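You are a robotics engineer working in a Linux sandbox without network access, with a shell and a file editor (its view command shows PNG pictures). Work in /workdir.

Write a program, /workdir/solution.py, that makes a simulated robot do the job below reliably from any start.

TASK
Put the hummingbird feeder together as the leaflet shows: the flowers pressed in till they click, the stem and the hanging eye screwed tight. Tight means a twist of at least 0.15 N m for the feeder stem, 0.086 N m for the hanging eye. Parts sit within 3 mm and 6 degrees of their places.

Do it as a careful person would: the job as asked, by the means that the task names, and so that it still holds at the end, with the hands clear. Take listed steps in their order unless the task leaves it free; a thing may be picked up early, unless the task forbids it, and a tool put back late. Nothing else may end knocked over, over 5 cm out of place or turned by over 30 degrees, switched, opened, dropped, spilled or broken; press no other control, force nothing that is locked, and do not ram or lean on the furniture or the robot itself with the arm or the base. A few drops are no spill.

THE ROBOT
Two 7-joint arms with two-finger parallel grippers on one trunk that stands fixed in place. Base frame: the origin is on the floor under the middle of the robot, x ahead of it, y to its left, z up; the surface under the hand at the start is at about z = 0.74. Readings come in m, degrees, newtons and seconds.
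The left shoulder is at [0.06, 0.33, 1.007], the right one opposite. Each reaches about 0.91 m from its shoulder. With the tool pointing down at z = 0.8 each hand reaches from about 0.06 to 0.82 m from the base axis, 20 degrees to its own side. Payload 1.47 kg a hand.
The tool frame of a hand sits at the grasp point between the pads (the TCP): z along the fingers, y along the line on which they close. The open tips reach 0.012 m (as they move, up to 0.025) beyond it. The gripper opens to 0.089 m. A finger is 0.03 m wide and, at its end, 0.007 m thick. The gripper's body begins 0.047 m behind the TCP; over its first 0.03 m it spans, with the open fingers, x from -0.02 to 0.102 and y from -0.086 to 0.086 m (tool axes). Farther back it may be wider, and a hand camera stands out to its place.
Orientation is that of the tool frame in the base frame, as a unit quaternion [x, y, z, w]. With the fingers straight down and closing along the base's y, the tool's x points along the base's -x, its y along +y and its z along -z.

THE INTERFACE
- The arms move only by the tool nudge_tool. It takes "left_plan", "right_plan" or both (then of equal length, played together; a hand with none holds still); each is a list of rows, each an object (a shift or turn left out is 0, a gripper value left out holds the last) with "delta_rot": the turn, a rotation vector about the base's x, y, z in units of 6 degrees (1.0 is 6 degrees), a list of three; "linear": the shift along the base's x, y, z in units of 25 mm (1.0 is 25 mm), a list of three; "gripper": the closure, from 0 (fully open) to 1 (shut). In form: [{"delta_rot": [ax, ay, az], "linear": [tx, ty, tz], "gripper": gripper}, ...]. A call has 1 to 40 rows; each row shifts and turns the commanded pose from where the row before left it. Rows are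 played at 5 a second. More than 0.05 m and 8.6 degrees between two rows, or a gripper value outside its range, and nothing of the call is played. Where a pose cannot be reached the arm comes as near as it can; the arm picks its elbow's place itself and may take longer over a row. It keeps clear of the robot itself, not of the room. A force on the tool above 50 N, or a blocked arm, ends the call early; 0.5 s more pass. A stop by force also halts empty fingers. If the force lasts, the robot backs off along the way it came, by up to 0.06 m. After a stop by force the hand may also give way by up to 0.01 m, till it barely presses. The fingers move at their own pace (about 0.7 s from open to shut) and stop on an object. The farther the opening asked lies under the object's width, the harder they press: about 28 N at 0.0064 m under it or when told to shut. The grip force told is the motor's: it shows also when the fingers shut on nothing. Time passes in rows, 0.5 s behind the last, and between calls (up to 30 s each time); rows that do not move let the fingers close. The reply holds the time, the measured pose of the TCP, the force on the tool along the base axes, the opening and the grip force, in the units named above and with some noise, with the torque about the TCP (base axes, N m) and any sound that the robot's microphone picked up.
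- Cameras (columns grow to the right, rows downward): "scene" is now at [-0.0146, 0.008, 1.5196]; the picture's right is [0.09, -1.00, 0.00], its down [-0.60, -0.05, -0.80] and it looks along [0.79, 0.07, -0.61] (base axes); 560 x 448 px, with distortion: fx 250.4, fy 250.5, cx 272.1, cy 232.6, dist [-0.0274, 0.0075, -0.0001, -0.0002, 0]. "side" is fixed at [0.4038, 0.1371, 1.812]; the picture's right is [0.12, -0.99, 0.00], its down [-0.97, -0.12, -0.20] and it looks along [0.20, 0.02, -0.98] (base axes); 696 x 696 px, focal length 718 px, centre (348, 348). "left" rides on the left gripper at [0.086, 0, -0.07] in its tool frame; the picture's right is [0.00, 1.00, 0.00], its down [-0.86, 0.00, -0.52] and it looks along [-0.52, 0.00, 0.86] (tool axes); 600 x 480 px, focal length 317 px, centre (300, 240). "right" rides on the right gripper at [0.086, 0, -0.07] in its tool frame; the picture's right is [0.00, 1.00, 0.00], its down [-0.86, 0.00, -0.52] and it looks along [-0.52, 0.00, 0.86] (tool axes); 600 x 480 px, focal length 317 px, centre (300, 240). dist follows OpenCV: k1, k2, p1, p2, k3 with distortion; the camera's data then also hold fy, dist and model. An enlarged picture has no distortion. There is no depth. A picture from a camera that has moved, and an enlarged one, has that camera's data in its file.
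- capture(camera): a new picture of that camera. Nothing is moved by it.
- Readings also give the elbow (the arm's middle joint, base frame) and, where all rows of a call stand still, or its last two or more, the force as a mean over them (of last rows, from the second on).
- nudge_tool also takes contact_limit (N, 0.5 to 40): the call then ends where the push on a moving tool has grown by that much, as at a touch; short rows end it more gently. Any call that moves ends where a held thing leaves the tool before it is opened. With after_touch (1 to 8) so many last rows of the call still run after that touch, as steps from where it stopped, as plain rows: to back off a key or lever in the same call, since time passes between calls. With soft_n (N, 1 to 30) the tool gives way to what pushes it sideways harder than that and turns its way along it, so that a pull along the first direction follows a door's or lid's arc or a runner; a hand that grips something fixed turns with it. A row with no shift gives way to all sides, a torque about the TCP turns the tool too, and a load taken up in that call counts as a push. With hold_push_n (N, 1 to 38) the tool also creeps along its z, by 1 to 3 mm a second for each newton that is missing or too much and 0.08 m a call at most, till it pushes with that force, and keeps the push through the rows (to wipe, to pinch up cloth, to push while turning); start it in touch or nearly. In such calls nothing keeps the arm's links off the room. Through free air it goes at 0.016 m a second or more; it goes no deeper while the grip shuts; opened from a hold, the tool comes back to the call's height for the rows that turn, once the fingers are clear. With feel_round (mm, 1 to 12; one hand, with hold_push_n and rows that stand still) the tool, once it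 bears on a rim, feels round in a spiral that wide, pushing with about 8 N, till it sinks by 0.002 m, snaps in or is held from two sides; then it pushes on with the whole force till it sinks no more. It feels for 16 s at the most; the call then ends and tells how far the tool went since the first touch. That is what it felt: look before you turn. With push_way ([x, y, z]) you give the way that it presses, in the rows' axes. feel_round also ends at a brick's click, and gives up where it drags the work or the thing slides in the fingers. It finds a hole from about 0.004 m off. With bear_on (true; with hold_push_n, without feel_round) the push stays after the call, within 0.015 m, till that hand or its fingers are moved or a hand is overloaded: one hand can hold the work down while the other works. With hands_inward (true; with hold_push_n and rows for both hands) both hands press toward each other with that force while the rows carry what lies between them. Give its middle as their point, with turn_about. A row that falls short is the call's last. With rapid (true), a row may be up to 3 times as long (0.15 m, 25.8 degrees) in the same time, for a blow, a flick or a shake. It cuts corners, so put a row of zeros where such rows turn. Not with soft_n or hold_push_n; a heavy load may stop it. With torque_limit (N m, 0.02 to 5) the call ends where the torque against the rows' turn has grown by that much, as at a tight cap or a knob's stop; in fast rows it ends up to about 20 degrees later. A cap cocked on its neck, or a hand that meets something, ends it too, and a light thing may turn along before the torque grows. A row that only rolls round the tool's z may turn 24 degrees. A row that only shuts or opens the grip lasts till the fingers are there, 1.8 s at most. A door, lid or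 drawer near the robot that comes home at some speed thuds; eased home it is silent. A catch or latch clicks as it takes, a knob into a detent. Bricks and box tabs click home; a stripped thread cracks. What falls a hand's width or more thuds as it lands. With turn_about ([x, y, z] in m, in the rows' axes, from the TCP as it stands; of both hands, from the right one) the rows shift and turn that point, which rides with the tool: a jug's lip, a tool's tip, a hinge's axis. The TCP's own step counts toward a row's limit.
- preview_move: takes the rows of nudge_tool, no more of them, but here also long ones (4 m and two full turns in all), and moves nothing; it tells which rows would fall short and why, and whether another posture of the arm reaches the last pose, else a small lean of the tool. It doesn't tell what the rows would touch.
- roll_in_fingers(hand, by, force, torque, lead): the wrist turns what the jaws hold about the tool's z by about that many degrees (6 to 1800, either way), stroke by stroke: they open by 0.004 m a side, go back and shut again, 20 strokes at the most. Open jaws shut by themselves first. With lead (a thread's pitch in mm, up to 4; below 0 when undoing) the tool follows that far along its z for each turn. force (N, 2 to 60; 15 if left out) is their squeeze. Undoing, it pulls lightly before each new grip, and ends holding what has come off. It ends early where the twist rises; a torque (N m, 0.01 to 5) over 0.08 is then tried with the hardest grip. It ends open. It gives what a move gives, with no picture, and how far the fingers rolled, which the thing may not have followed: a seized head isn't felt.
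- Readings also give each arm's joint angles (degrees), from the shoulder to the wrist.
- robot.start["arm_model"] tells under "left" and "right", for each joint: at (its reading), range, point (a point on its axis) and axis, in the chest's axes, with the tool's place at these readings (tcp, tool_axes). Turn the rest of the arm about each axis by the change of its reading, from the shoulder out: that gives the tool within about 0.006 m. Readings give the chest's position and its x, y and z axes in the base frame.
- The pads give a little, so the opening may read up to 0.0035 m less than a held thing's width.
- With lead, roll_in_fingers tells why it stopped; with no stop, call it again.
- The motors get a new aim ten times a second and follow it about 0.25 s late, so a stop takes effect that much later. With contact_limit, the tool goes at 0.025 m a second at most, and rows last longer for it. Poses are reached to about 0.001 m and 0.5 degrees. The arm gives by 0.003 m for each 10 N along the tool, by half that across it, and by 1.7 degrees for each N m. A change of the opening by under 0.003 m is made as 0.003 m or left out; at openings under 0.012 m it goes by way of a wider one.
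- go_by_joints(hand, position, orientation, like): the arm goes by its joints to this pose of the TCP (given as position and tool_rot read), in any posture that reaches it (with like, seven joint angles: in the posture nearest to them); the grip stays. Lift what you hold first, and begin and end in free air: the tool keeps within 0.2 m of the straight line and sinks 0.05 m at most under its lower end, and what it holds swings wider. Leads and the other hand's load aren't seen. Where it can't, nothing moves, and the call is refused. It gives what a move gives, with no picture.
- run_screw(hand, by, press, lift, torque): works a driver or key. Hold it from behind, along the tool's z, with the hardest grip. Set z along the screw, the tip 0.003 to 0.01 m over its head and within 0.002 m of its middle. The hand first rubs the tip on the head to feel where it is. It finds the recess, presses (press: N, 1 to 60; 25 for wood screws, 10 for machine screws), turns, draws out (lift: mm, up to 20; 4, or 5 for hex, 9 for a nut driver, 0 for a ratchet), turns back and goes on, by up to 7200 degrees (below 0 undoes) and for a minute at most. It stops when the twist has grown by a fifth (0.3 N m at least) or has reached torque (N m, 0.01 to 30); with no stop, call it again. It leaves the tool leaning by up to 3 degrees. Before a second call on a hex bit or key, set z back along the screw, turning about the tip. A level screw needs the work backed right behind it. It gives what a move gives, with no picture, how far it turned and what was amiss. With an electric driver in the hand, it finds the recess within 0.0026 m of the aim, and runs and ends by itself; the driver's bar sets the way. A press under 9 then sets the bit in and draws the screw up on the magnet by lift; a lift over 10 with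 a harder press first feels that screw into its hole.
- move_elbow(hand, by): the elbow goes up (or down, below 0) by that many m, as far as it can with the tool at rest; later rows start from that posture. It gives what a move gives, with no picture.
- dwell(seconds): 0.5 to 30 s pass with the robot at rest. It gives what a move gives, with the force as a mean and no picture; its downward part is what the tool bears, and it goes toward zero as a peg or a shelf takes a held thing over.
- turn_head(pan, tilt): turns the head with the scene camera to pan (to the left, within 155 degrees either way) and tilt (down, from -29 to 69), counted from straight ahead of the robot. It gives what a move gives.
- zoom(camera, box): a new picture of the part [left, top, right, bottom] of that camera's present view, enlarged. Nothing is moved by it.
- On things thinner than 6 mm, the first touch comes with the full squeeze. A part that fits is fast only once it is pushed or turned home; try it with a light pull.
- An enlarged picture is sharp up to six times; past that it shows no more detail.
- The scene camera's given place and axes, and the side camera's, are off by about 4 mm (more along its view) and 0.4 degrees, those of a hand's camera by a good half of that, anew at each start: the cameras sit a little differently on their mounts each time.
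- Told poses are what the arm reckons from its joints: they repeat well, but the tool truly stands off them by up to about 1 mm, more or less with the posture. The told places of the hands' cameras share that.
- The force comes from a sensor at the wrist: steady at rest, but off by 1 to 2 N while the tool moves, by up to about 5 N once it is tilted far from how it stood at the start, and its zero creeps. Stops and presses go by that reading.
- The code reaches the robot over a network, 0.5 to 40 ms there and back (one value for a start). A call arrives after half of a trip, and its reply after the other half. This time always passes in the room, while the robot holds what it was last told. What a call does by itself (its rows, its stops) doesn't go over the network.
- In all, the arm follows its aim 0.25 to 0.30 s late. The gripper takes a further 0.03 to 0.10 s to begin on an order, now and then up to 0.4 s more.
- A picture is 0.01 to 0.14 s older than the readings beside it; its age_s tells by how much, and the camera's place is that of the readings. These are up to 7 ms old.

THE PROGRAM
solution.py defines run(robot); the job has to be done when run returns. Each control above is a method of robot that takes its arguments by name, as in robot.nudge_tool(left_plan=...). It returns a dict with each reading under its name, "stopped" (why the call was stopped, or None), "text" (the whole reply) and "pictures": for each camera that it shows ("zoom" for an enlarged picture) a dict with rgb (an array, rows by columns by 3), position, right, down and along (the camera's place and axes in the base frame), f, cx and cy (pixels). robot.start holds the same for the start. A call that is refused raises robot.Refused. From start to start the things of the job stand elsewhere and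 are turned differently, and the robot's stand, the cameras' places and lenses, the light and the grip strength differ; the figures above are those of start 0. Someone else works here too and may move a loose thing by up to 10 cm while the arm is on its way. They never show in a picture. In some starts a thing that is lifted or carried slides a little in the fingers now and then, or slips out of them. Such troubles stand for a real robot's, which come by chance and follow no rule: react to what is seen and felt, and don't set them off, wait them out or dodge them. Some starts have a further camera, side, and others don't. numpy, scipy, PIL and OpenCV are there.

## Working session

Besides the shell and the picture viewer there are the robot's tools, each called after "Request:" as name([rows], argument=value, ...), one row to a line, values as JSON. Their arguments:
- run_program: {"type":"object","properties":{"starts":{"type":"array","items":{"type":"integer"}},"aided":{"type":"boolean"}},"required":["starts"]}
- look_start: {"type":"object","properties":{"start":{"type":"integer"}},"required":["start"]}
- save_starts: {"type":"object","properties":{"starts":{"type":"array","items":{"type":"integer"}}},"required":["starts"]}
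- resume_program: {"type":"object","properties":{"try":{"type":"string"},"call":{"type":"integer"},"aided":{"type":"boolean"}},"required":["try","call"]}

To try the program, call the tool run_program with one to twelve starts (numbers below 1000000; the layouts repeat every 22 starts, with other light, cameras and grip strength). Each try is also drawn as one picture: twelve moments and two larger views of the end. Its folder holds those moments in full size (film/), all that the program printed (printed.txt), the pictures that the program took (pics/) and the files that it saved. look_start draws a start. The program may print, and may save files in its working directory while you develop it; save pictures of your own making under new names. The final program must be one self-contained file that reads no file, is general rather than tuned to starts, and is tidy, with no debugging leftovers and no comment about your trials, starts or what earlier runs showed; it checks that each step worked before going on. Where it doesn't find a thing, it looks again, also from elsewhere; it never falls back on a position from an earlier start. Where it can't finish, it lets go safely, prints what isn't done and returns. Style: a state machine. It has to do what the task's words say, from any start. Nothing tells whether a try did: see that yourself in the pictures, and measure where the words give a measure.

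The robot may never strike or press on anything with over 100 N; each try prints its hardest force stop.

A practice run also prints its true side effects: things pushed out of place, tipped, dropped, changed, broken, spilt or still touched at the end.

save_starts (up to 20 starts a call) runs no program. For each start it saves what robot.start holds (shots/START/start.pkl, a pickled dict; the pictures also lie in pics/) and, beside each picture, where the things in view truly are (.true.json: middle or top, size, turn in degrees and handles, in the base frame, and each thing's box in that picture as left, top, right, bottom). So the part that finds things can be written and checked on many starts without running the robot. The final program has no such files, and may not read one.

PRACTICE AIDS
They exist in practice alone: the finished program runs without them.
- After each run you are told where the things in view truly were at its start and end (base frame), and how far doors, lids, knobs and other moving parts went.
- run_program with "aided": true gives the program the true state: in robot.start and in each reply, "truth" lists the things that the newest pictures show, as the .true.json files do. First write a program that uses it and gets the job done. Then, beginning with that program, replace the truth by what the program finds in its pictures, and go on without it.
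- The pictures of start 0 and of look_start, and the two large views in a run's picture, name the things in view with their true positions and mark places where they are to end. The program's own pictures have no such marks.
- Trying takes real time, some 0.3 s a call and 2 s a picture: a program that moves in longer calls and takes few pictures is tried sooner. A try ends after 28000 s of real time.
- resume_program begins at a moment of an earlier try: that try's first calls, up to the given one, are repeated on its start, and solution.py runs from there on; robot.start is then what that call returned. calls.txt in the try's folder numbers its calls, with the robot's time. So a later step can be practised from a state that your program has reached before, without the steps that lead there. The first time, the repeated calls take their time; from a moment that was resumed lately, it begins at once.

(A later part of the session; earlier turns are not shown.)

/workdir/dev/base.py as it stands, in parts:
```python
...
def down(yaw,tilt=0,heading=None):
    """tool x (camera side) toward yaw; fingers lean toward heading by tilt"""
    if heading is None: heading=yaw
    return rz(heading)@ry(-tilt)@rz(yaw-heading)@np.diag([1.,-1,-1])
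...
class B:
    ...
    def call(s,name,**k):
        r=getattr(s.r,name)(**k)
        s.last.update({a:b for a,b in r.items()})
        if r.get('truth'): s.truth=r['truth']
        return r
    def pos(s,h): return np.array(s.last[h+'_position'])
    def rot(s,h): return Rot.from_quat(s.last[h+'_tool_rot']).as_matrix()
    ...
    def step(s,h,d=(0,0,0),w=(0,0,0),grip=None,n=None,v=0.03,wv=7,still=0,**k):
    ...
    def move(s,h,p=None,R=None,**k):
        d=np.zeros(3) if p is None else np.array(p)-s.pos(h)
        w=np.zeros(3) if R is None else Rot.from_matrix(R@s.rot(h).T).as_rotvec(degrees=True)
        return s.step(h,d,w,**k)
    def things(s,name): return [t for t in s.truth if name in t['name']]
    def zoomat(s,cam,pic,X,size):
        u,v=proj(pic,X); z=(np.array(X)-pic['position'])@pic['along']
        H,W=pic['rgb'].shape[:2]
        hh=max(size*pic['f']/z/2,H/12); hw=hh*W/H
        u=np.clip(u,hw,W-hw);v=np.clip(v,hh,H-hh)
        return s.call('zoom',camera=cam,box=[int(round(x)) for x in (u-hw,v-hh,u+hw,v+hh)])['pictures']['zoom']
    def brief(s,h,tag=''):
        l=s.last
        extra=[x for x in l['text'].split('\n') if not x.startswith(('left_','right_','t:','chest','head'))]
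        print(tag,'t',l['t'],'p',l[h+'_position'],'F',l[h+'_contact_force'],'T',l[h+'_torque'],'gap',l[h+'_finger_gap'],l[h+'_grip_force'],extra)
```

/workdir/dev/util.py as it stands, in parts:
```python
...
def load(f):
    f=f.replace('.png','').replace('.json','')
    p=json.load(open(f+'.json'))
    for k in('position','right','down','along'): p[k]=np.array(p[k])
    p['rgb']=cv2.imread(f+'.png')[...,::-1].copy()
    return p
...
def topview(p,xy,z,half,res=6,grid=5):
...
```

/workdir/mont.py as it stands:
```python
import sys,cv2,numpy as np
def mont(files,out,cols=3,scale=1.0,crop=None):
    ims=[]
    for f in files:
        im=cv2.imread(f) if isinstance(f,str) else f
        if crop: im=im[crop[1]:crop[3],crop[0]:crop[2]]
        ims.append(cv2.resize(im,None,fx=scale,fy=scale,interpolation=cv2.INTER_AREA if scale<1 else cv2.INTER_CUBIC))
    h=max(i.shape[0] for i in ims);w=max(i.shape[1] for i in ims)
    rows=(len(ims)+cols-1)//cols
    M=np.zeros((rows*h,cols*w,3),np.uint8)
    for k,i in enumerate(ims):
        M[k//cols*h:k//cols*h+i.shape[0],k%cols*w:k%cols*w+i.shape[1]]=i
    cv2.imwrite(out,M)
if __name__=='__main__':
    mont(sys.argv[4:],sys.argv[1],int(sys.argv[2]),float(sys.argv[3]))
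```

View /workdir/v/a.png

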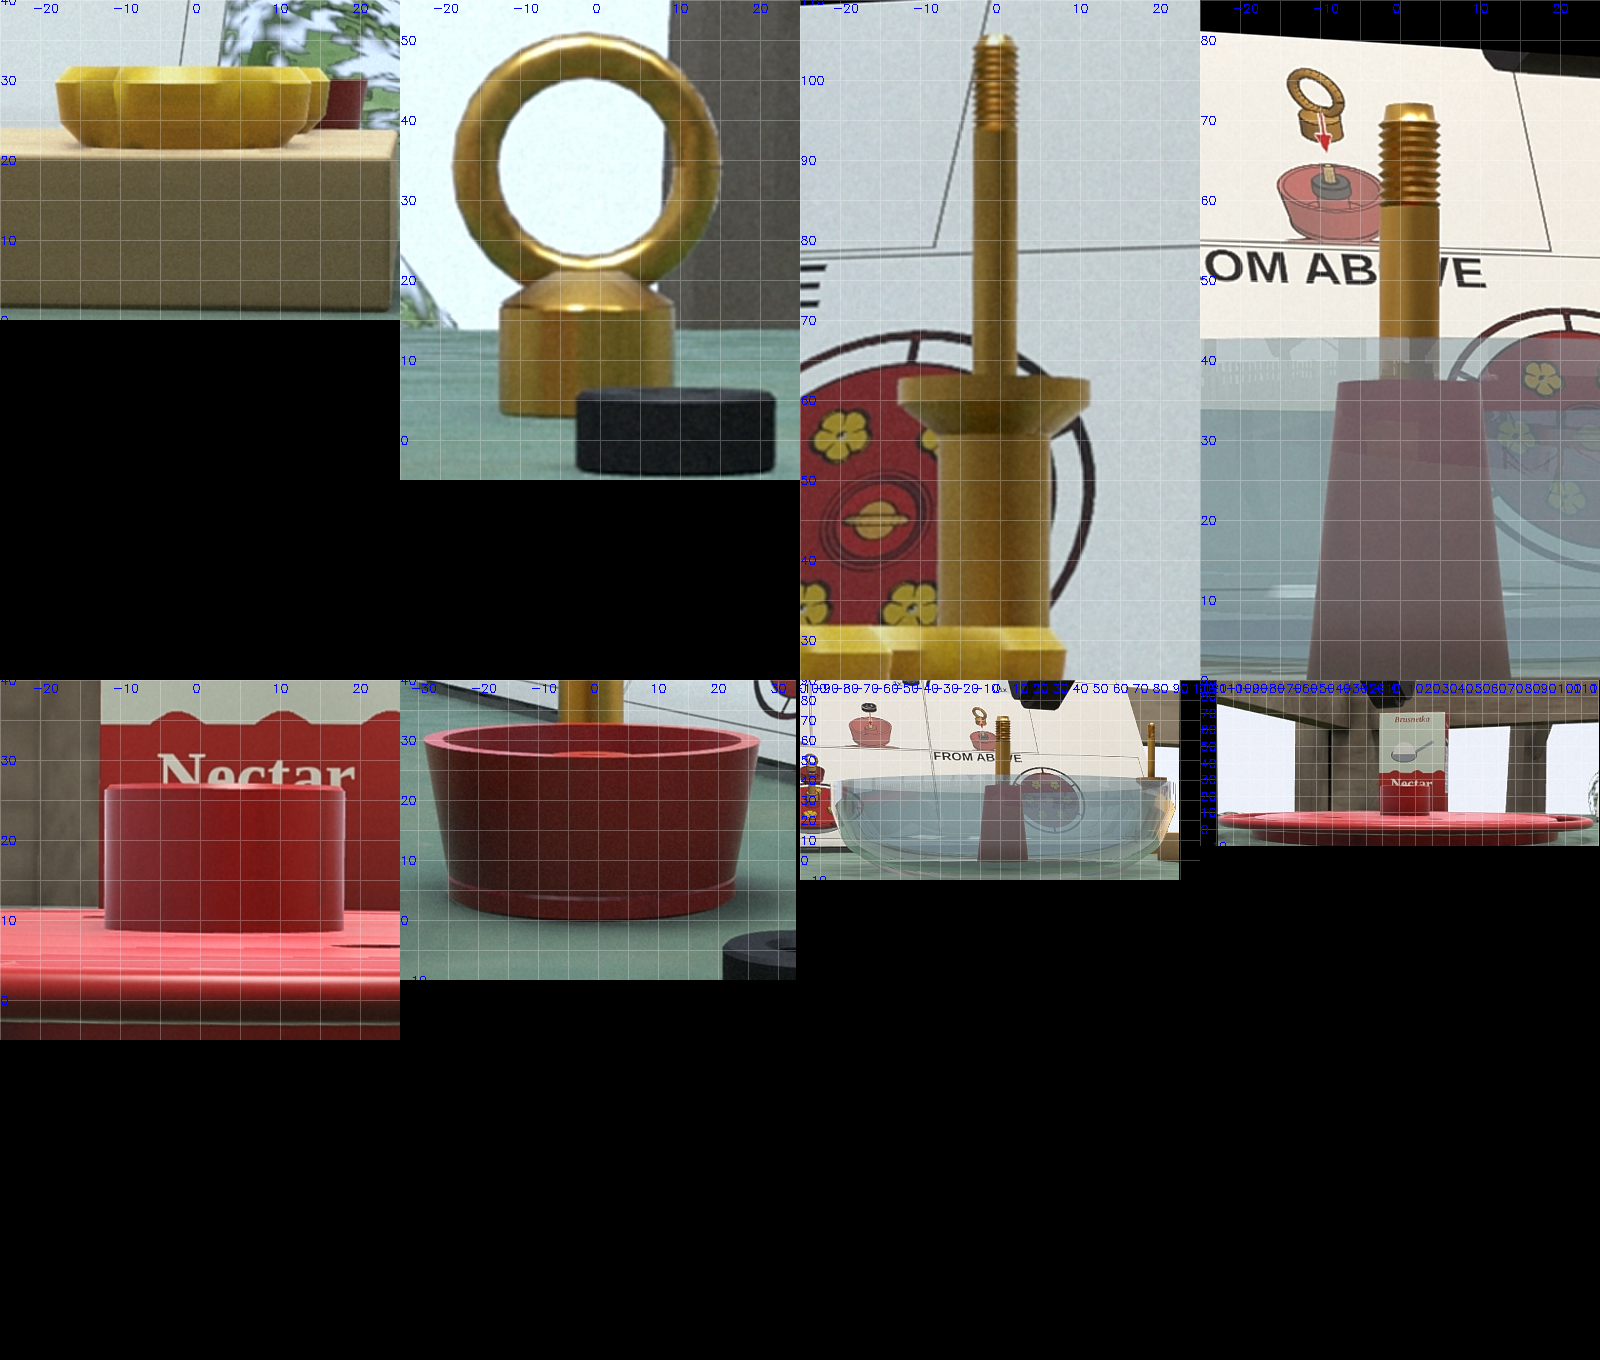

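Request:
run_program(starts=[1], aided=true)

```text
start 1: the program ran to its end; ended at 32 s after 38 calls; force stops 0; side effects: none; picture: runs/005_start1/film.png
truly, at the start (base frame, m): feeder basin middle [0.651, 0.167, 0.778], turned -84.0 degrees; feeder cover middle [0.633, 0.433, 0.755], turned -81.0 degrees; ant moat middle [0.756, -0.095, 0.753], turned -93.0 degrees; moat seal middle [0.745, -0.177, 0.744], turned -88.0 degrees; feeder flower middle [0.603, 0.018, 0.757], turned -87.0 degrees; feeder flower middle [0.606, -0.046, 0.757], turned -87.0 degrees; feeder flower middle [0.609, -0.11, 0.757], turned -87.0 degrees; feeder flower middle [0.667, 0.021, 0.757], turned -87.0 degrees; feeder flower middle [0.67, -0.043, 0.757], turned -87.0 degrees; feeder flower middle [0.673, -0.107, 0.757], turned -87.0 degrees; feeder stem middle [0.795, -0.016, 0.791], turned -99.0 degrees; hanging eye middle [0.856, -0.172, 0.764], turned -86.0 degrees; flower block middle [0.638, -0.044, 0.749], turned -87.0 degrees
truly, at the end (base frame, m): feeder basin middle [0.651, 0.167, 0.778], turned -84.0 degrees; feeder cover middle [0.633, 0.433, 0.755], turned -81.0 degrees; ant moat middle [0.756, -0.095, 0.753], turned -93.0 degrees; moat seal middle [0.745, -0.177, 0.744], turned -88.0 degrees; feeder flower middle [0.603, 0.018, 0.757], turned -87.0 degrees; feeder flower middle [0.606, -0.046, 0.757], turned -87.0 degrees; feeder flower middle [0.609, -0.11, 0.757], turned -87.0 degrees; feeder flower middle [0.667, 0.021, 0.757], turned -87.0 degrees; feeder flower middle [0.67, -0.043, 0.757], turned -87.0 degrees; feeder flower middle [0.673, -0.107, 0.757], turned -87.0 degrees; feeder stem middle [0.795, -0.016, 0.791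], turned -99.0 degrees; hanging eye middle [0.856, -0.172, 0.764], turned -86.0 degrees; flower block middle [0.638, -0.044, 0.749], turned -87.0 degrees; feeder leaflet middle [0.97, 0.123, 0.873], turned -95.0 degrees
 t 6.3 p [0.6335, 0.4328, 0.8752] F [0.1, 0.0, -0.1] T [-0.01, 0.01, 0.01] gap 0.0 22.8 ["left joints allow a turn about the tool's z of: [20.0, -360.0]"]
 t 7.6 p [0.6335, 0.4328, 0.8752] F [0.1, 0.1, -0.1] T [-0.02, 0.03, 0.01] gap 0.0267 0.0 ["left joints allow a turn about the tool's z of: [20.0, -360.0]"]
0.0 0.0884 0.1 8.8
0.1 0.0795 0.1 9.8
0.2 0.0716 0.0 10.7
0.30000000000000004 0.0629 0.0 11.7
0.4 0.0536 0.1 12.6
0.5 0.0447 0.1 13.6
0.6000000000000001 0.0357 0.1 14.5
0.7000000000000001 0.0267 0.0 15.5
0.8 0.0177 0.0 16.4
0.9 0.0096 0.1 17.4
1.0 0.0 20.0 18.3
```

```bash
cd /workdir; ls runs/005_start1/pics/*.png | tr '\n' ' '; python3 mont.py v/a.png 4 0.62 $(ls runs/005_start1/pics/*zoom.png) runs/005_start1/pics/006_left.png
```

```text
runs/005_start1/pics/000_left.png runs/005_start1/pics/000_right.png runs/005_start1/pics/000_scene.png runs/005_start1/pics/000_side.png runs/005_start1/pics/002_left.png runs/005_start1/pics/003_zoom.png runs/005_start1/pics/004_zoom.png runs/005_start1/pics/007_left.png runs/005_start1/pics/008_zoom.png runs/005_start1/pics/010_left.png runs/005_start1/pics/011_zoom.png runs/005_start1/pics/028_left.png runs/005_start1/pics/029_zoom.png runs/005_start1/pics/031_left.png runs/005_start1/pics/032_zoom.png runs/005_start1/pics/033_zoom.png runs/005_start1/pics/034_zoom.png runs/005_start1/pics/038_right.png runs/005_start1/pics/039_zoom.png runs/005_start1/pics/041_right.png runs/005_start1/pics/042_zoom.png runs/005_start1/pics/043_zoom.png [ WARN:0@0.160] global loadsave.cpp:275 findDecoder imread_('runs/005_start1/pics/006_left.png'):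 can't open/read file: check file path/integrity
Traceback (most recent call last):
  File "/workdir/mont.py", line 15, in <module>
    mont(sys.argv[4:],sys.argv[1],int(sys.argv[2]),float(sys.argv[3]))
    ~~~~^^^^^^^^^^^^^^^^^^^^^^^^^^^^^^^^^^^^^^^^^^^^^^^^^^^^^^^^^^^^^^
  File "/workdir/mont.py", line 7, in mont
    ims.append(cv2.resize(im,None,fx=scale,fy=scale,interpolation=cv2.INTER_AREA if scale<1 else cv2.INTER_CUBIC))
               ~~~~~~~~~~^^^^^^^^^^^^^^^^^^^^^^^^^^^^^^^^^^^^^^^^^^^^^^^^^^^^^^^^^^^^^^^^^^^^^^^^^^^^^^^^^^^^^^^^
cv2.error: OpenCV(4.12.0) /io/opencv/modules/imgproc/src/resize.cpp:4208: error: (-215:Assertion failed) !ssize.empty() in function 'resize'
```

View /workdir/v/a.png

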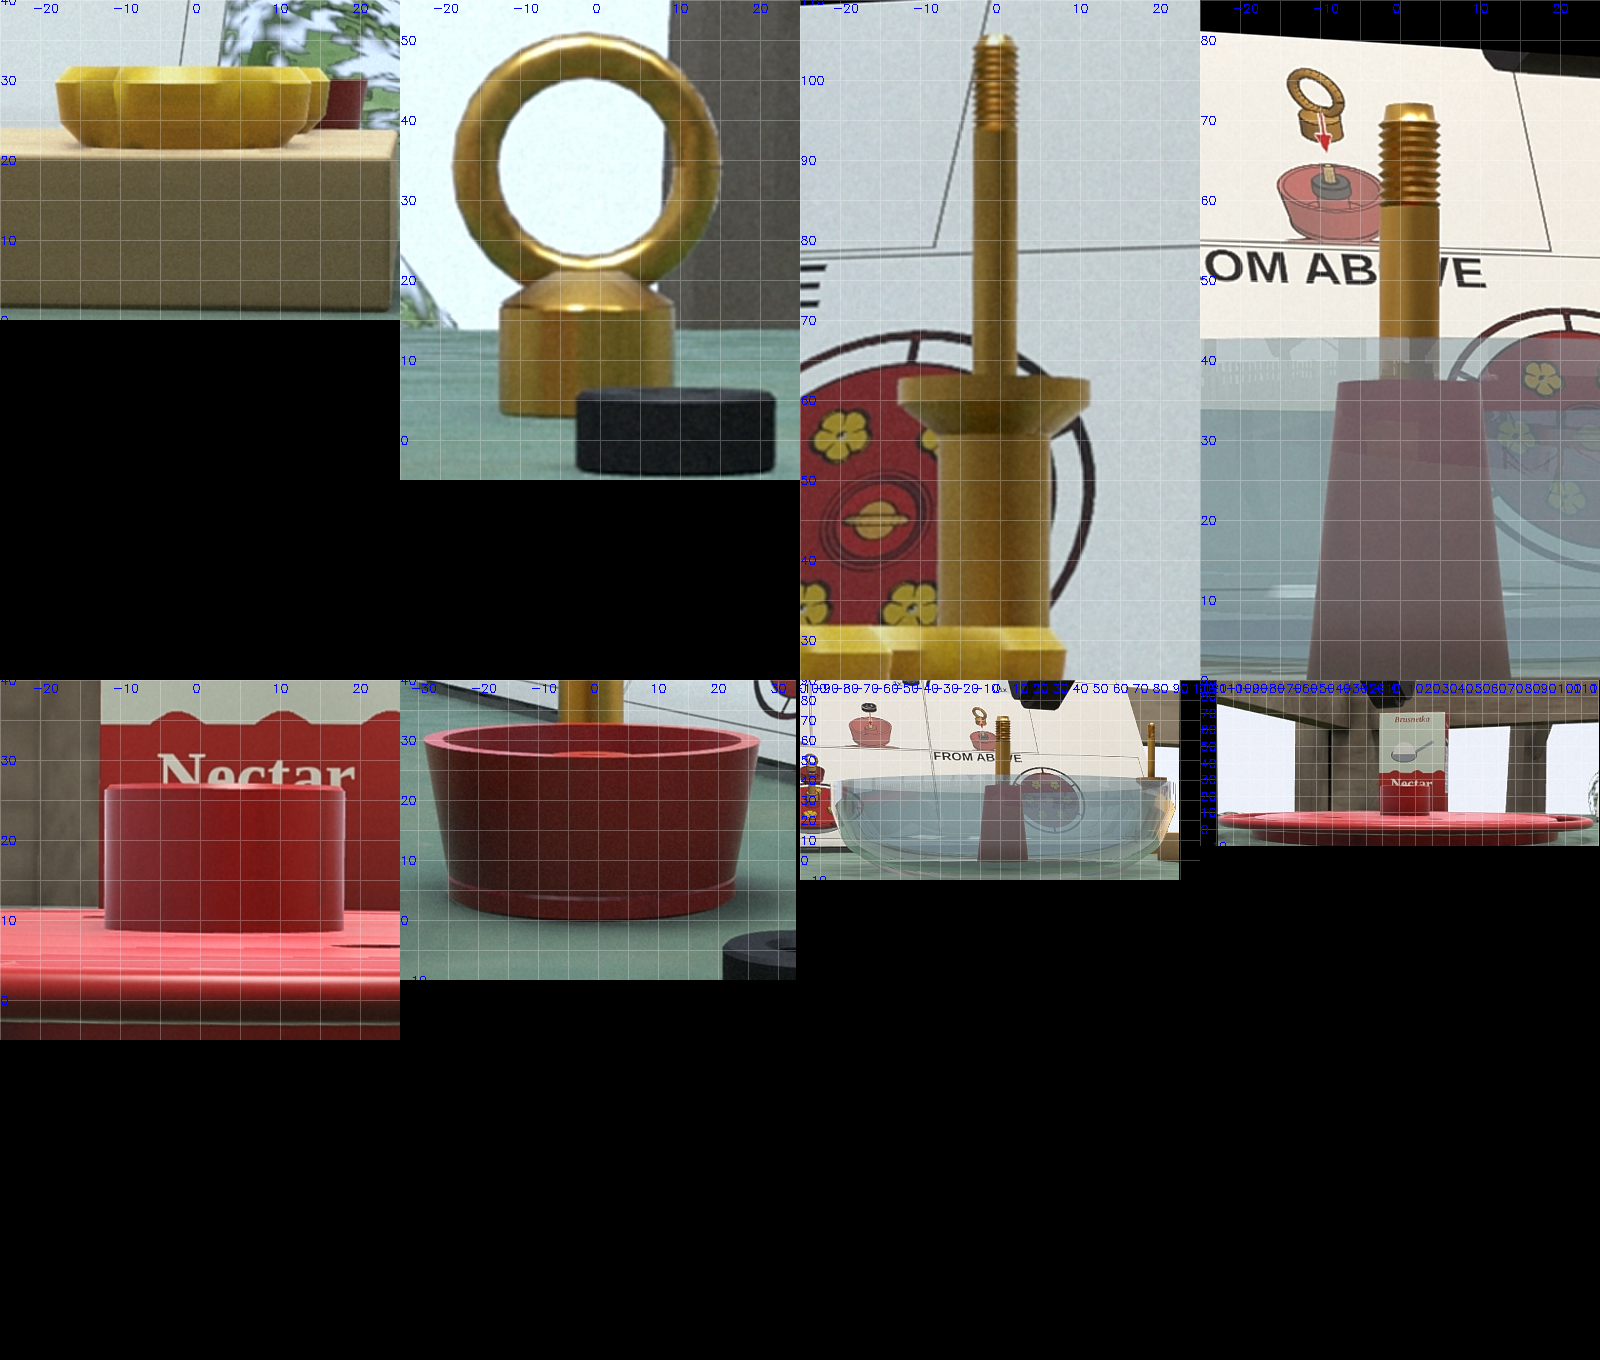

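```bash
cd /workdir; python3 mont.py v/a.png 4 0.62 $(ls runs/005_start1/pics/*zoom.png) runs/005_start1/pics/007_left.png
```

```text
(no output)
```

View /workdir/v/a.png

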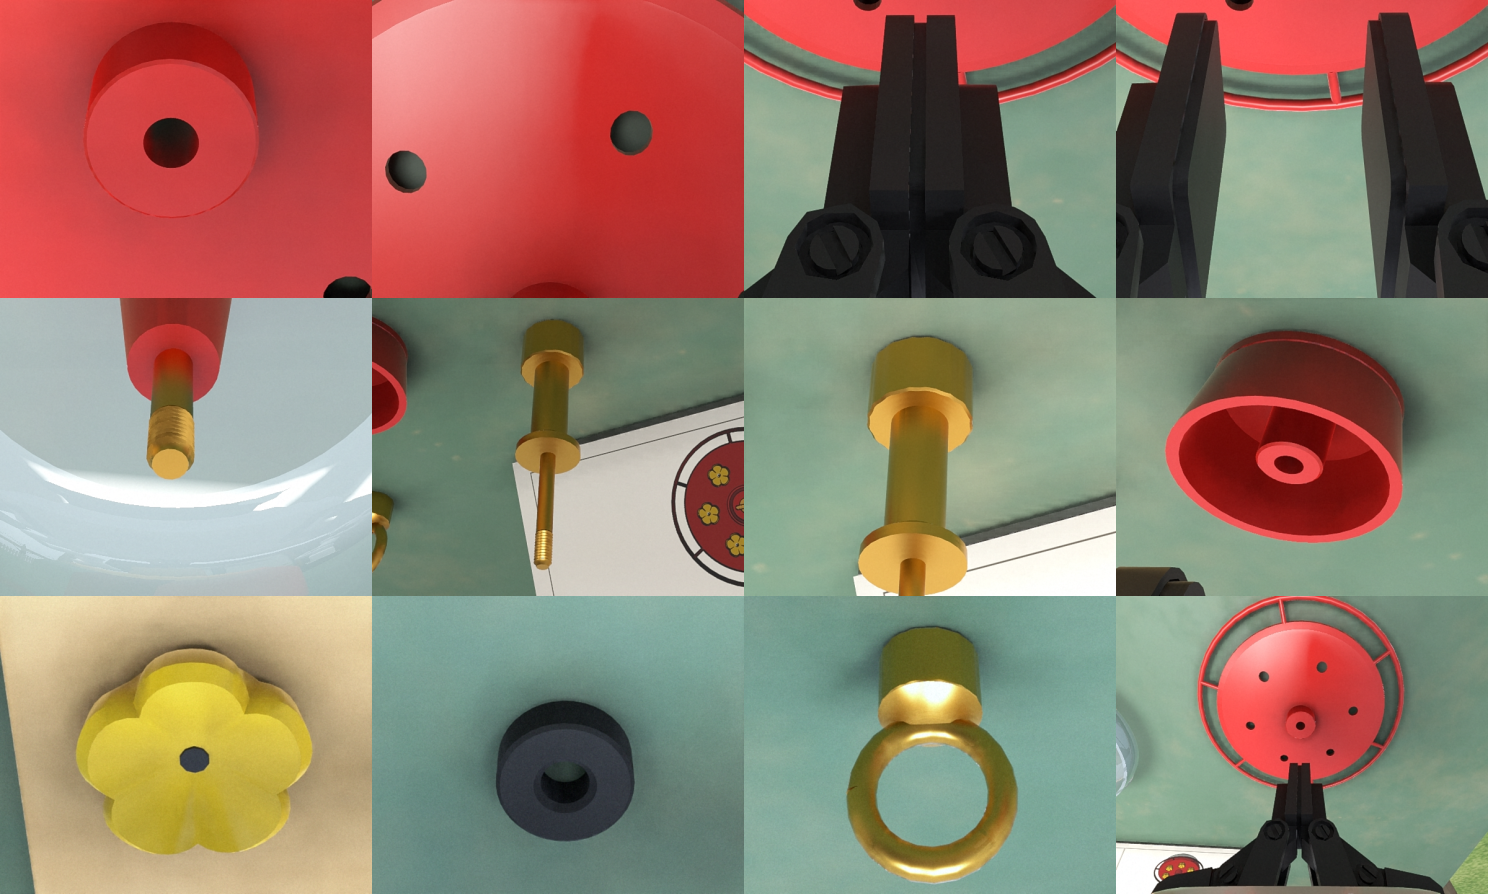

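```bash
cd /workdir; cat >> dev/base.py <<'E'
def G(gap): return float(np.clip(1-gap/0.0889,0,1))
def tip(gap):
    y=0.035465-(0.0889-gap)/2
    return 0.012+np.sqrt(0.055**2-y*y)-0.042039
def fine(b,h,p,R,n=2):
    for i in range(n):
        b.move(h,p,R)
        print('  err mm',np.round((b.pos(h)-p)*1000,1),np.round(Rot.from_matrix(R@b.rot(h).T).as_rotvec(degrees=True),2))
def shot(b,h,X,size):
    p=b.call('capture',camera=h)['pictures'][h]
    return b.zoomat(h,p,X,size)
def tr(b,name):
    for t in b.things(name): print('   TRUE',t['name'],t['centre'],t['yaw'],t['tilt'],t['foot_top_z'],{k:v for k,v in t.items() if k not in ('name','centre','yaw','tilt','foot_top_z','size')})
E
cat > dev/e3.py <<'E'
def run(robot):
    b=B(robot); T={t['name']:t for t in b.truth}; fl=b.things('feeder flower'); h='left'; R=down(150)
    c=np.array(T['feeder cover']['centre']); ba=np.array(T['feeder basin']['centre'])
    b.move(h,[c[0],c[1],0.83],R,grip=G(.05))
    fine(b,h,np.array([c[0],c[1],0.755+.0246]),R,3)
    b.step(h,grip=1); b.brief(h,'grip')
    b.step(h,[0,0,.09],v=.015,still=3); b.brief(h,'lift')
    fine(b,h,np.array([ba[0],ba[1],b.pos(h)[2]]),R,3)
    shot(b,h,b.pos(h)-[0,0,.02],.06); tr(b,'cover')
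    b.step(h,[0,0,-.07],v=.004,contact_limit=4); b.brief(h,'down')
    b.step(h,still=3); b.brief(h,'rest')
    shot(b,h,b.pos(h)-[0,0,.02],.06); tr(b,'cover'); tr(b,'basin')
    b.step(h,grip=G(.045)); b.step(h,[0,0,.06])
    shot(b,h,ba,.18); tr(b,'cover'); tr(b,'basin')
    yaw=b.things('cover')[0]['yaw']
    f=np.array(fl[0]['centre'])
    b.move(h,[f[0],f[1],0.87],R)
    fine(b,h,np.array([f[0],f[1],0.760+.0246]),R)
    b.step(h,grip=1); b.brief(h,'grip')
    shot(b,h,b.pos(h)-[0,0,.02],.06)
    b.step(h,[0,0,.07],v=.015,still=3); b.brief(h,'lift')
    shot(b,h,b.pos(h)-[0,0,.02],.06); tr(b,'flower')
    b.move('right',[0.45,-0.17,0.87],down(180+50,59,50))
    shot(b,'right',b.pos(h)-[0,0,.02],.05)
    b.move(h,None,down(140))
    shot(b,'right',b.pos(h)-[0,0,.02],.05)
    shot(b,'right',b.pos(h)+[0,0,.05],.25)
E
cat dev/base.py dev/e3.py > solution.py
```

```text
(no output)
```

Request:
run_program(starts=[1], aided=true)

```text
start 1: the program ran to its end; ended at 35 s after 36 calls; force stops 0; side effects: hf flower is still touched; picture: runs/006_start1/film.png
truly, at the start (base frame, m): feeder basin middle [0.651, 0.167, 0.778], turned -84.0 degrees; feeder cover middle [0.633, 0.433, 0.755], turned -81.0 degrees; ant moat middle [0.756, -0.095, 0.753], turned -93.0 degrees; moat seal middle [0.745, -0.177, 0.744], turned -88.0 degrees; feeder flower middle [0.603, 0.018, 0.757], turned -87.0 degrees; feeder flower middle [0.606, -0.046, 0.757], turned -87.0 degrees; feeder flower middle [0.609, -0.11, 0.757], turned -87.0 degrees; feeder flower middle [0.667, 0.021, 0.757], turned -87.0 degrees; feeder flower middle [0.67, -0.043, 0.757], turned -87.0 degrees; feeder flower middle [0.673, -0.107, 0.757], turned -87.0 degrees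; feeder stem middle [0.795, -0.016, 0.791], turned -99.0 degrees; hanging eye middle [0.856, -0.172, 0.764], turned -86.0 degrees; flower block middle [0.638, -0.044, 0.749], turned -87.0 degrees
truly, at the end (base frame, m): feeder basin middle [0.651, 0.167, 0.778], turned -84.0 degrees; feeder cover middle [0.633, 0.433, 0.755], turned -81.0 degrees; ant moat middle [0.756, -0.095, 0.753], turned -93.0 degrees; moat seal middle [0.745, -0.177, 0.744], turned -88.0 degrees; feeder flower middle [0.604, 0.018, 0.827], turned -97.0 degrees; feeder flower middle [0.606, -0.046, 0.757], turned -87.0 degrees; feeder flower middle [0.609, -0.11, 0.757], turned -87.0 degrees; feeder flower middle [0.667, 0.021, 0.757], turned -87.0 degrees; feeder flower middle [0.67, -0.043, 0.757], turned -87.0 degrees; feeder flower middle [0.673, -0.107, 0.757], turned -87.0 degrees; feeder stem middle [0.795, -0.016, 0.791], turned -99.0 degrees; hanging eye middle [0.856, -0.172, 0.764], turned -86.0 degrees; flower block middle [0.638, -0.044, 0.749], turned -87.0 degrees; feeder leaflet middle [0.97, 0.123, 0.873], turned -95.0 degrees
  err mm [-16.1 -13.2  61. ] [-0.14 -0.08 -2.34]
  err mm [-15.5 -11.   58.1] [-0.14 -0.08 -2.34]
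  err mm [-14.   -9.1  48.1] [-0.06 -0.22 -2.82]
grip t 8.1 p [0.619, 0.424, 0.8277] F [0.1, 0.1, -0.2] T [-0.01, 0.01, 0.0] gap 0.0 22.3 ["left joints allow a turn about the tool's z of: [0.0, -350.0]"]
lift t 11.2 p [0.6197, 0.4228, 0.9174] F [0.0, 0.3, -0.2] T [-0.04, 0.0, 0.0] gap 0.0 22.1 ["left joints allow a turn about the tool's z of: [0.0, -350.0]"]
  err mm [-0.1  1.2 -0.5] [0.03 0.11 0.02]
  err mm [-0.4 -0.3  0.5] [0.03 0.11 0.02]
  err mm [-0.4  1.  -0.5] [0.03 0.11 0.02]
   TRUE feeder cover [0.633, 0.433, 0.755] -81.0 0 [0.74, 0.77] {}
down t 20.1 p [0.6507, 0.1674, 0.8462] F [0.0, 0.1, -0.1] T [-0.02, 0.0, 0.0] gap 0.0 22.5 ["left joints allow a turn about the tool's z of: [10.0, -330.0]"]
rest t 21.4 p [0.6509, 0.1677, 0.8468] F [0.1, 0.0, -0.1] T [0.0, 0.02, 0.0] gap 0.0 22.1 ["left joints allow a turn about the tool's z of: [10.0, -330.0]"]
   TRUE feeder cover [0.633, 0.433, 0.755] -81.0 0 [0.74, 0.77] {}
   TRUE feeder basin [0.651, 0.167, 0.778] -84.0 0 [0.74, 0.817] {}
   TRUE feeder cover [0.633, 0.433, 0.755] -81.0 0 [0.74, 0.77] {}
   TRUE feeder basin [0.651, 0.167, 0.778] -84.0 0 [0.74, 0.817] {}
  err mm [-0.9 -0.2  0.1] [ 0.19 -0.17  0.27]
  err mm [-0.2  0.4 -0.5] [ 0.3 -0.2 -0.2]
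grip t 28.4 p [0.6028, 0.0184, 0.7843] F [0.1, -0.2, -0.3] T [0.03, 0.02, -0.01] gap 0.0296 27.6 ["left joints allow a turn about the tool's z of: [30.0, -320.0]"]
lift t 30.5 p [0.6025, 0.0181, 0.8541] F [0.3, -0.1, -0.4] T [0.01, 0.05, 0.0] gap 0.0296 28.0 ["left joints allow a turn about the tool's z of: [30.0, -320.0]"]
   TRUE feeder flower [0.603, 0.019, 0.827] -87.0 0 [0.816, 0.838] {}
   TRUE feeder flower [0.606, -0.046, 0.757] -87.0 0 [0.746, 0.768] {}
   TRUE feeder flower [0.609, -0.11, 0.757] -87.0 0 [0.746, 0.768] {}
   TRUE feeder flower [0.667, 0.021, 0.757] -87.0 0 [0.746, 0.768] {}
   TRUE feeder flower [0.67, -0.043, 0.757] -87.0 0 [0.746, 0.768] {}
   TRUE feeder flower [0.673, -0.107, 0.757] -87.0 0 [0.746, 0.768] {}
   TRUE flower block [0.638, -0.044, 0.749] -87.0 0 [0.74, 0.758] {}
```

```bash
cd /workdir; head -12 runs/006_start1/calls.txt | cut -c1-400;  python3 mont.py v/a.png 3 0.7 $(ls runs/006_start1/pics/*zoom.png | tail -5)
```

```text
1 4.7 s nudge_tool
2 5.4 s nudge_tool
3 6.2 s nudge_tool
4 6.9 s nudge_tool
5 8.1 s nudge_tool
6 11.2 s nudge_tool
7 14.4 s nudge_tool
8 15.1 s nudge_tool
9 15.9 s nudge_tool
10 15.9 s capture
11 15.9 s zoom
12 20.1 s nudge_tool
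```

View /workdir/v/a.png

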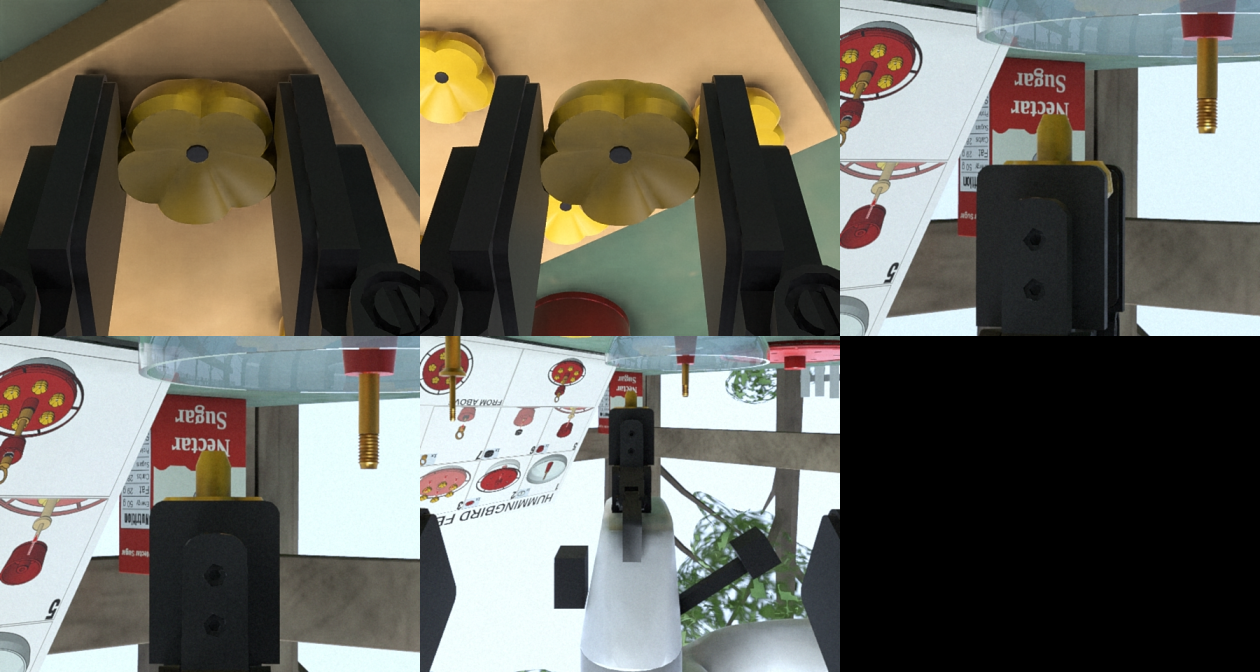

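View /workdir/runs/006_start1/film.png

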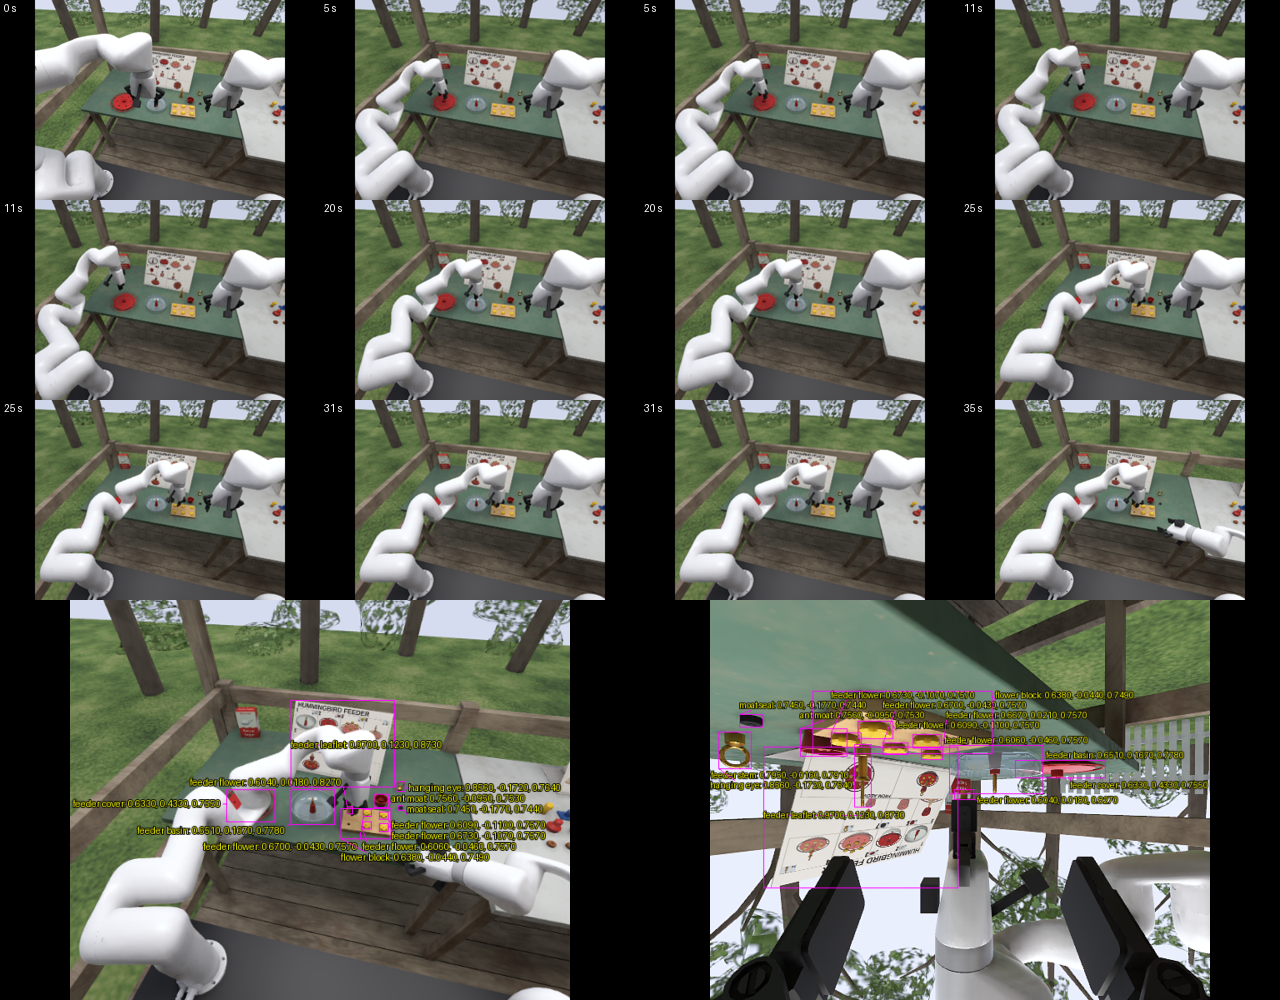

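```bash
cd /workdir; cat > t.py <<'E'
from dev.util import *
d='runs/005_start1/pics/'
p=load(d+'002_left')
im=topview(p,(.633,.433),0.7465,115,4,10)
a=im.astype(float); m=(a[...,2]>1.4*a[...,1])
n,l,s,c=cv2.connectedComponentsWithStats(cv2.morphologyEx((~m).astype(np.uint8),cv2.MORPH_OPEN,np.ones((5,5))))
P=np.array([[-(c[i][1]/4-115),-(c[i][0]/4-115),np.sqrt(s[i][4]/np.pi)/2] for i in range(n) if 400<s[i][4]<3000]);P=P[np.abs(np.hypot(P[:,0],P[:,1])-55)<10];c=P[:,:2].mean(0)
print(c);print(np.c_[np.hypot(*(P[:,:2]-c).T),np.degrees(np.arctan2(*(P[:,:2]-c).T[::-1])),P[:,2]])
E
python3 t.py
cat > dev/e3.py <<'E'
def run(robot):
    b=B(robot); T={t['name']:t for t in b.truth}; fl=b.things('feeder flower'); h='left'; R=down(260)
    c=np.array(T['feeder cover']['centre']); ba=np.array(T['feeder basin']['centre'])
    p=np.array([c[0],c[1],0.83])
    b.move(h,p,R,grip=G(.05))
    def e(tag): print(tag,np.round((b.pos(h)-p)*1000,1),np.round(Rot.from_matrix(R@b.rot(h).T).as_rotvec(degrees=True),2))
    e('arrive')
    for i in range(4): b.call('dwell',seconds=.5); e('dwell')
    for i in range(3): b.step(h); e('zero row')
    for d in ([.0005,0,0],[.0005,0,0],[-.001,0,0],[0,.0003,0],[0,.0003,0],[0,-.0006,0],[0,.05,0],[0,-.05,0],[0,0,.05],[0,0,-.05],[-.05,0,0],[.05,0,0]):
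        p=p+d; b.step(h,d); e(str(d)); b.call('dwell',seconds=1); e('   dwell');b.call('dwell',seconds=2); e('   dwell')
    print(robot.preview_move(left_plan=[{'linear':[12,0,0]}]))
    print(robot.preview_move(left_plan=[{'linear':[1,0,0]}]))
    b.step(h,[.2,0,0]); print(b.last['text']); b.step(h,[-.2,0,0]); e('back')
E
cat dev/base.py dev/e3.py > solution.py
```

```text
[-23.3451047   -6.43356247]
[[  61.22275605  -57.70496845    6.36434859]
 [  61.36022702   75.4741803     7.21964292]
 [  37.24213292 -121.79299228    8.00871039]
 [  37.24805945  139.86957253    8.47693676]]
```

Request:
run_program(starts=[1], aided=true)

```text
start 1: the program ran to its end; ended at 73 s after 48 calls; force stops 0; side effects: none; picture: runs/007_start1/film.png
truly, at the start (base frame, m): feeder basin middle [0.651, 0.167, 0.778], turned -84.0 degrees; feeder cover middle [0.633, 0.433, 0.755], turned -81.0 degrees; ant moat middle [0.756, -0.095, 0.753], turned -93.0 degrees; moat seal middle [0.745, -0.177, 0.744], turned -88.0 degrees; feeder flower middle [0.603, 0.018, 0.757], turned -87.0 degrees; feeder flower middle [0.606, -0.046, 0.757], turned -87.0 degrees; feeder flower middle [0.609, -0.11, 0.757], turned -87.0 degrees; feeder flower middle [0.667, 0.021, 0.757], turned -87.0 degrees; feeder flower middle [0.67, -0.043, 0.757], turned -87.0 degrees; feeder flower middle [0.673, -0.107, 0.757], turned -87.0 degrees; feeder stem middle [0.795, -0.016, 0.791], turned -99.0 degrees; hanging eye middle [0.856, -0.172, 0.764], turned -86.0 degrees; flower block middle [0.638, -0.044, 0.749], turned -87.0 degrees
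truly, at the end (base frame, m): feeder basin middle [0.651, 0.167, 0.778], turned -84.0 degrees; feeder cover middle [0.633, 0.433, 0.755], turned -81.0 degrees; ant moat middle [0.756, -0.095, 0.753], turned -93.0 degrees; moat seal middle [0.745, -0.177, 0.744], turned -88.0 degrees; feeder flower middle [0.603, 0.018, 0.757], turned -87.0 degrees; feeder flower middle [0.606, -0.046, 0.757], turned -87.0 degrees; feeder flower middle [0.609, -0.11, 0.757], turned -87.0 degrees; feeder flower middle [0.667, 0.021, 0.757], turned -87.0 degrees; feeder flower middle [0.67, -0.043, 0.757], turned -87.0 degrees; feeder flower middle [0.673, -0.107, 0.757], turned -87.0 degrees; feeder stem middle [0.795, -0.016, 0.791], turned -99.0 degrees; hanging eye middle [0.856, -0.172, 0.764], turned -86.0 degrees; flower block middle [0.638, -0.044, 0.749], turned -87.0 degrees
 'yaw': -93.0, 'tilt': 0, 'foot_top_z': [0.74, 0.766]}, {'name': 'moat seal', 'centre': [0.745, -0.177, 0.744], 'size': [0.02, 0.02, 0.008], 'yaw': -88.0, 'tilt': 0, 'foot_top_z': [0.74, 0.748]}, {'name': 'feeder flower', 'centre': [0.603, 0.018, 0.757], 'size': [0.03, 0.03, 0.022], 'yaw': -87.0, 'tilt': 0, 'foot_top_z': [0.746, 0.768]}, {'name': 'feeder flower', 'centre': [0.606, -0.046, 0.757], 'size': [0.03, 0.03, 0.022], 'yaw': -87.0, 'tilt': 0, 'foot_top_z': [0.746, 0.768]}, {'name': 'feeder flower', 'centre': [0.609, -0.11, 0.757], 'size': [0.03, 0.03, 0.022], 'yaw': -87.0, 'tilt': 0, 'foot_top_z': [0.746, 0.768]}, {'name': 'feeder flower', 'centre': [0.667, 0.021, 0.757], 'size': [0.03, 0.03, 0.022], 'yaw': -87.0, 'tilt': 0, 'foot_top_z': [0.746, 0.768]}, {'name': 'feeder flower', 'centre': [0.67, -0.043, 0.757], 'size': [0.03, 0.03, 0.022], 'yaw': -87.0, 'tilt': 0, 'foot_top_z': [0.746, 0.768]}, {'name':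 'feeder flower', 'centre': [0.673, -0.107, 0.757], 'size': [0.03, 0.03, 0.022], 'yaw': -87.0, 'tilt': 0, 'foot_top_z': [0.746, 0.768]}, {'name': 'feeder stem', 'centre': [0.795, -0.016, 0.791], 'size': [0.026, 0.026, 0.102], 'yaw': -99.0, 'tilt': 0, 'foot_top_z': [0.74, 0.842]}, {'name': 'hanging eye', 'centre': [0.856, -0.172, 0.764], 'size': [0.036, 0.022, 0.049], 'yaw': -86.0, 'tilt': 0, 'foot_top_z': [0.74, 0.789]}, {'name': 'flower block', 'centre': [0.638, -0.044, 0.749], 'size': [0.18, 0.115, 0.018], 'yaw': -87.0, 'tilt': 0, 'foot_top_z': [0.74, 0.758]}], 'pictures': {}}
t: 70.7
left_position: [0.7733, 0.4323, 0.8296]
left_tool_rot: [-0.643, 0.766, -0.002, -0.001]
left_contact_force: [0.3, -0.3, 0.0]
left_torque: [0.04, 0.05, 0.0]
left_finger_gap: 0.0499
left_grip_force: 0.0
left_joint angles: [-4.3, 72.3, -16.8, 26.5, 16.4, 82.3, -111.8]
left_elbow: [0.3521, 0.367, 1.048]
left hand out of reach, approached as far as the arm can: row 6 (row 6: the arm is stretched; short by 0.031 m and 0.0 degrees)
right_position: [0.4246, -0.1835, 1.0387]
right_tool_rot: [0.0, 1.0, 0.0, 0.0]
right_contact_force: [-0.1, 0.0, 0.1]
right_torque: [0.0, -0.03, 0.0]
right_finger_gap: 0.0887
right_grip_force: 0.0
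right_joint angles: [81.5, -27.7, -48.7, 121.4, -20.9, 78.6, -139.4]
right_elbow: [0.083, -0.4401, 1.2831]
left joints allow a turn about the tool's z of: [70.0, -290.0]
chest position: [0.0002, -0.0001, 1.0071]
chest axes: [[1.0, 0.0001, 0.0], [-0.0001, 1.0, 0.0], [0.0, 0.0, 1.0]]
head pan, tilt: [12.3, 47.3]
back [-60.3  -2.   -0.9] [ 0.18  0.15 -0.02]
```

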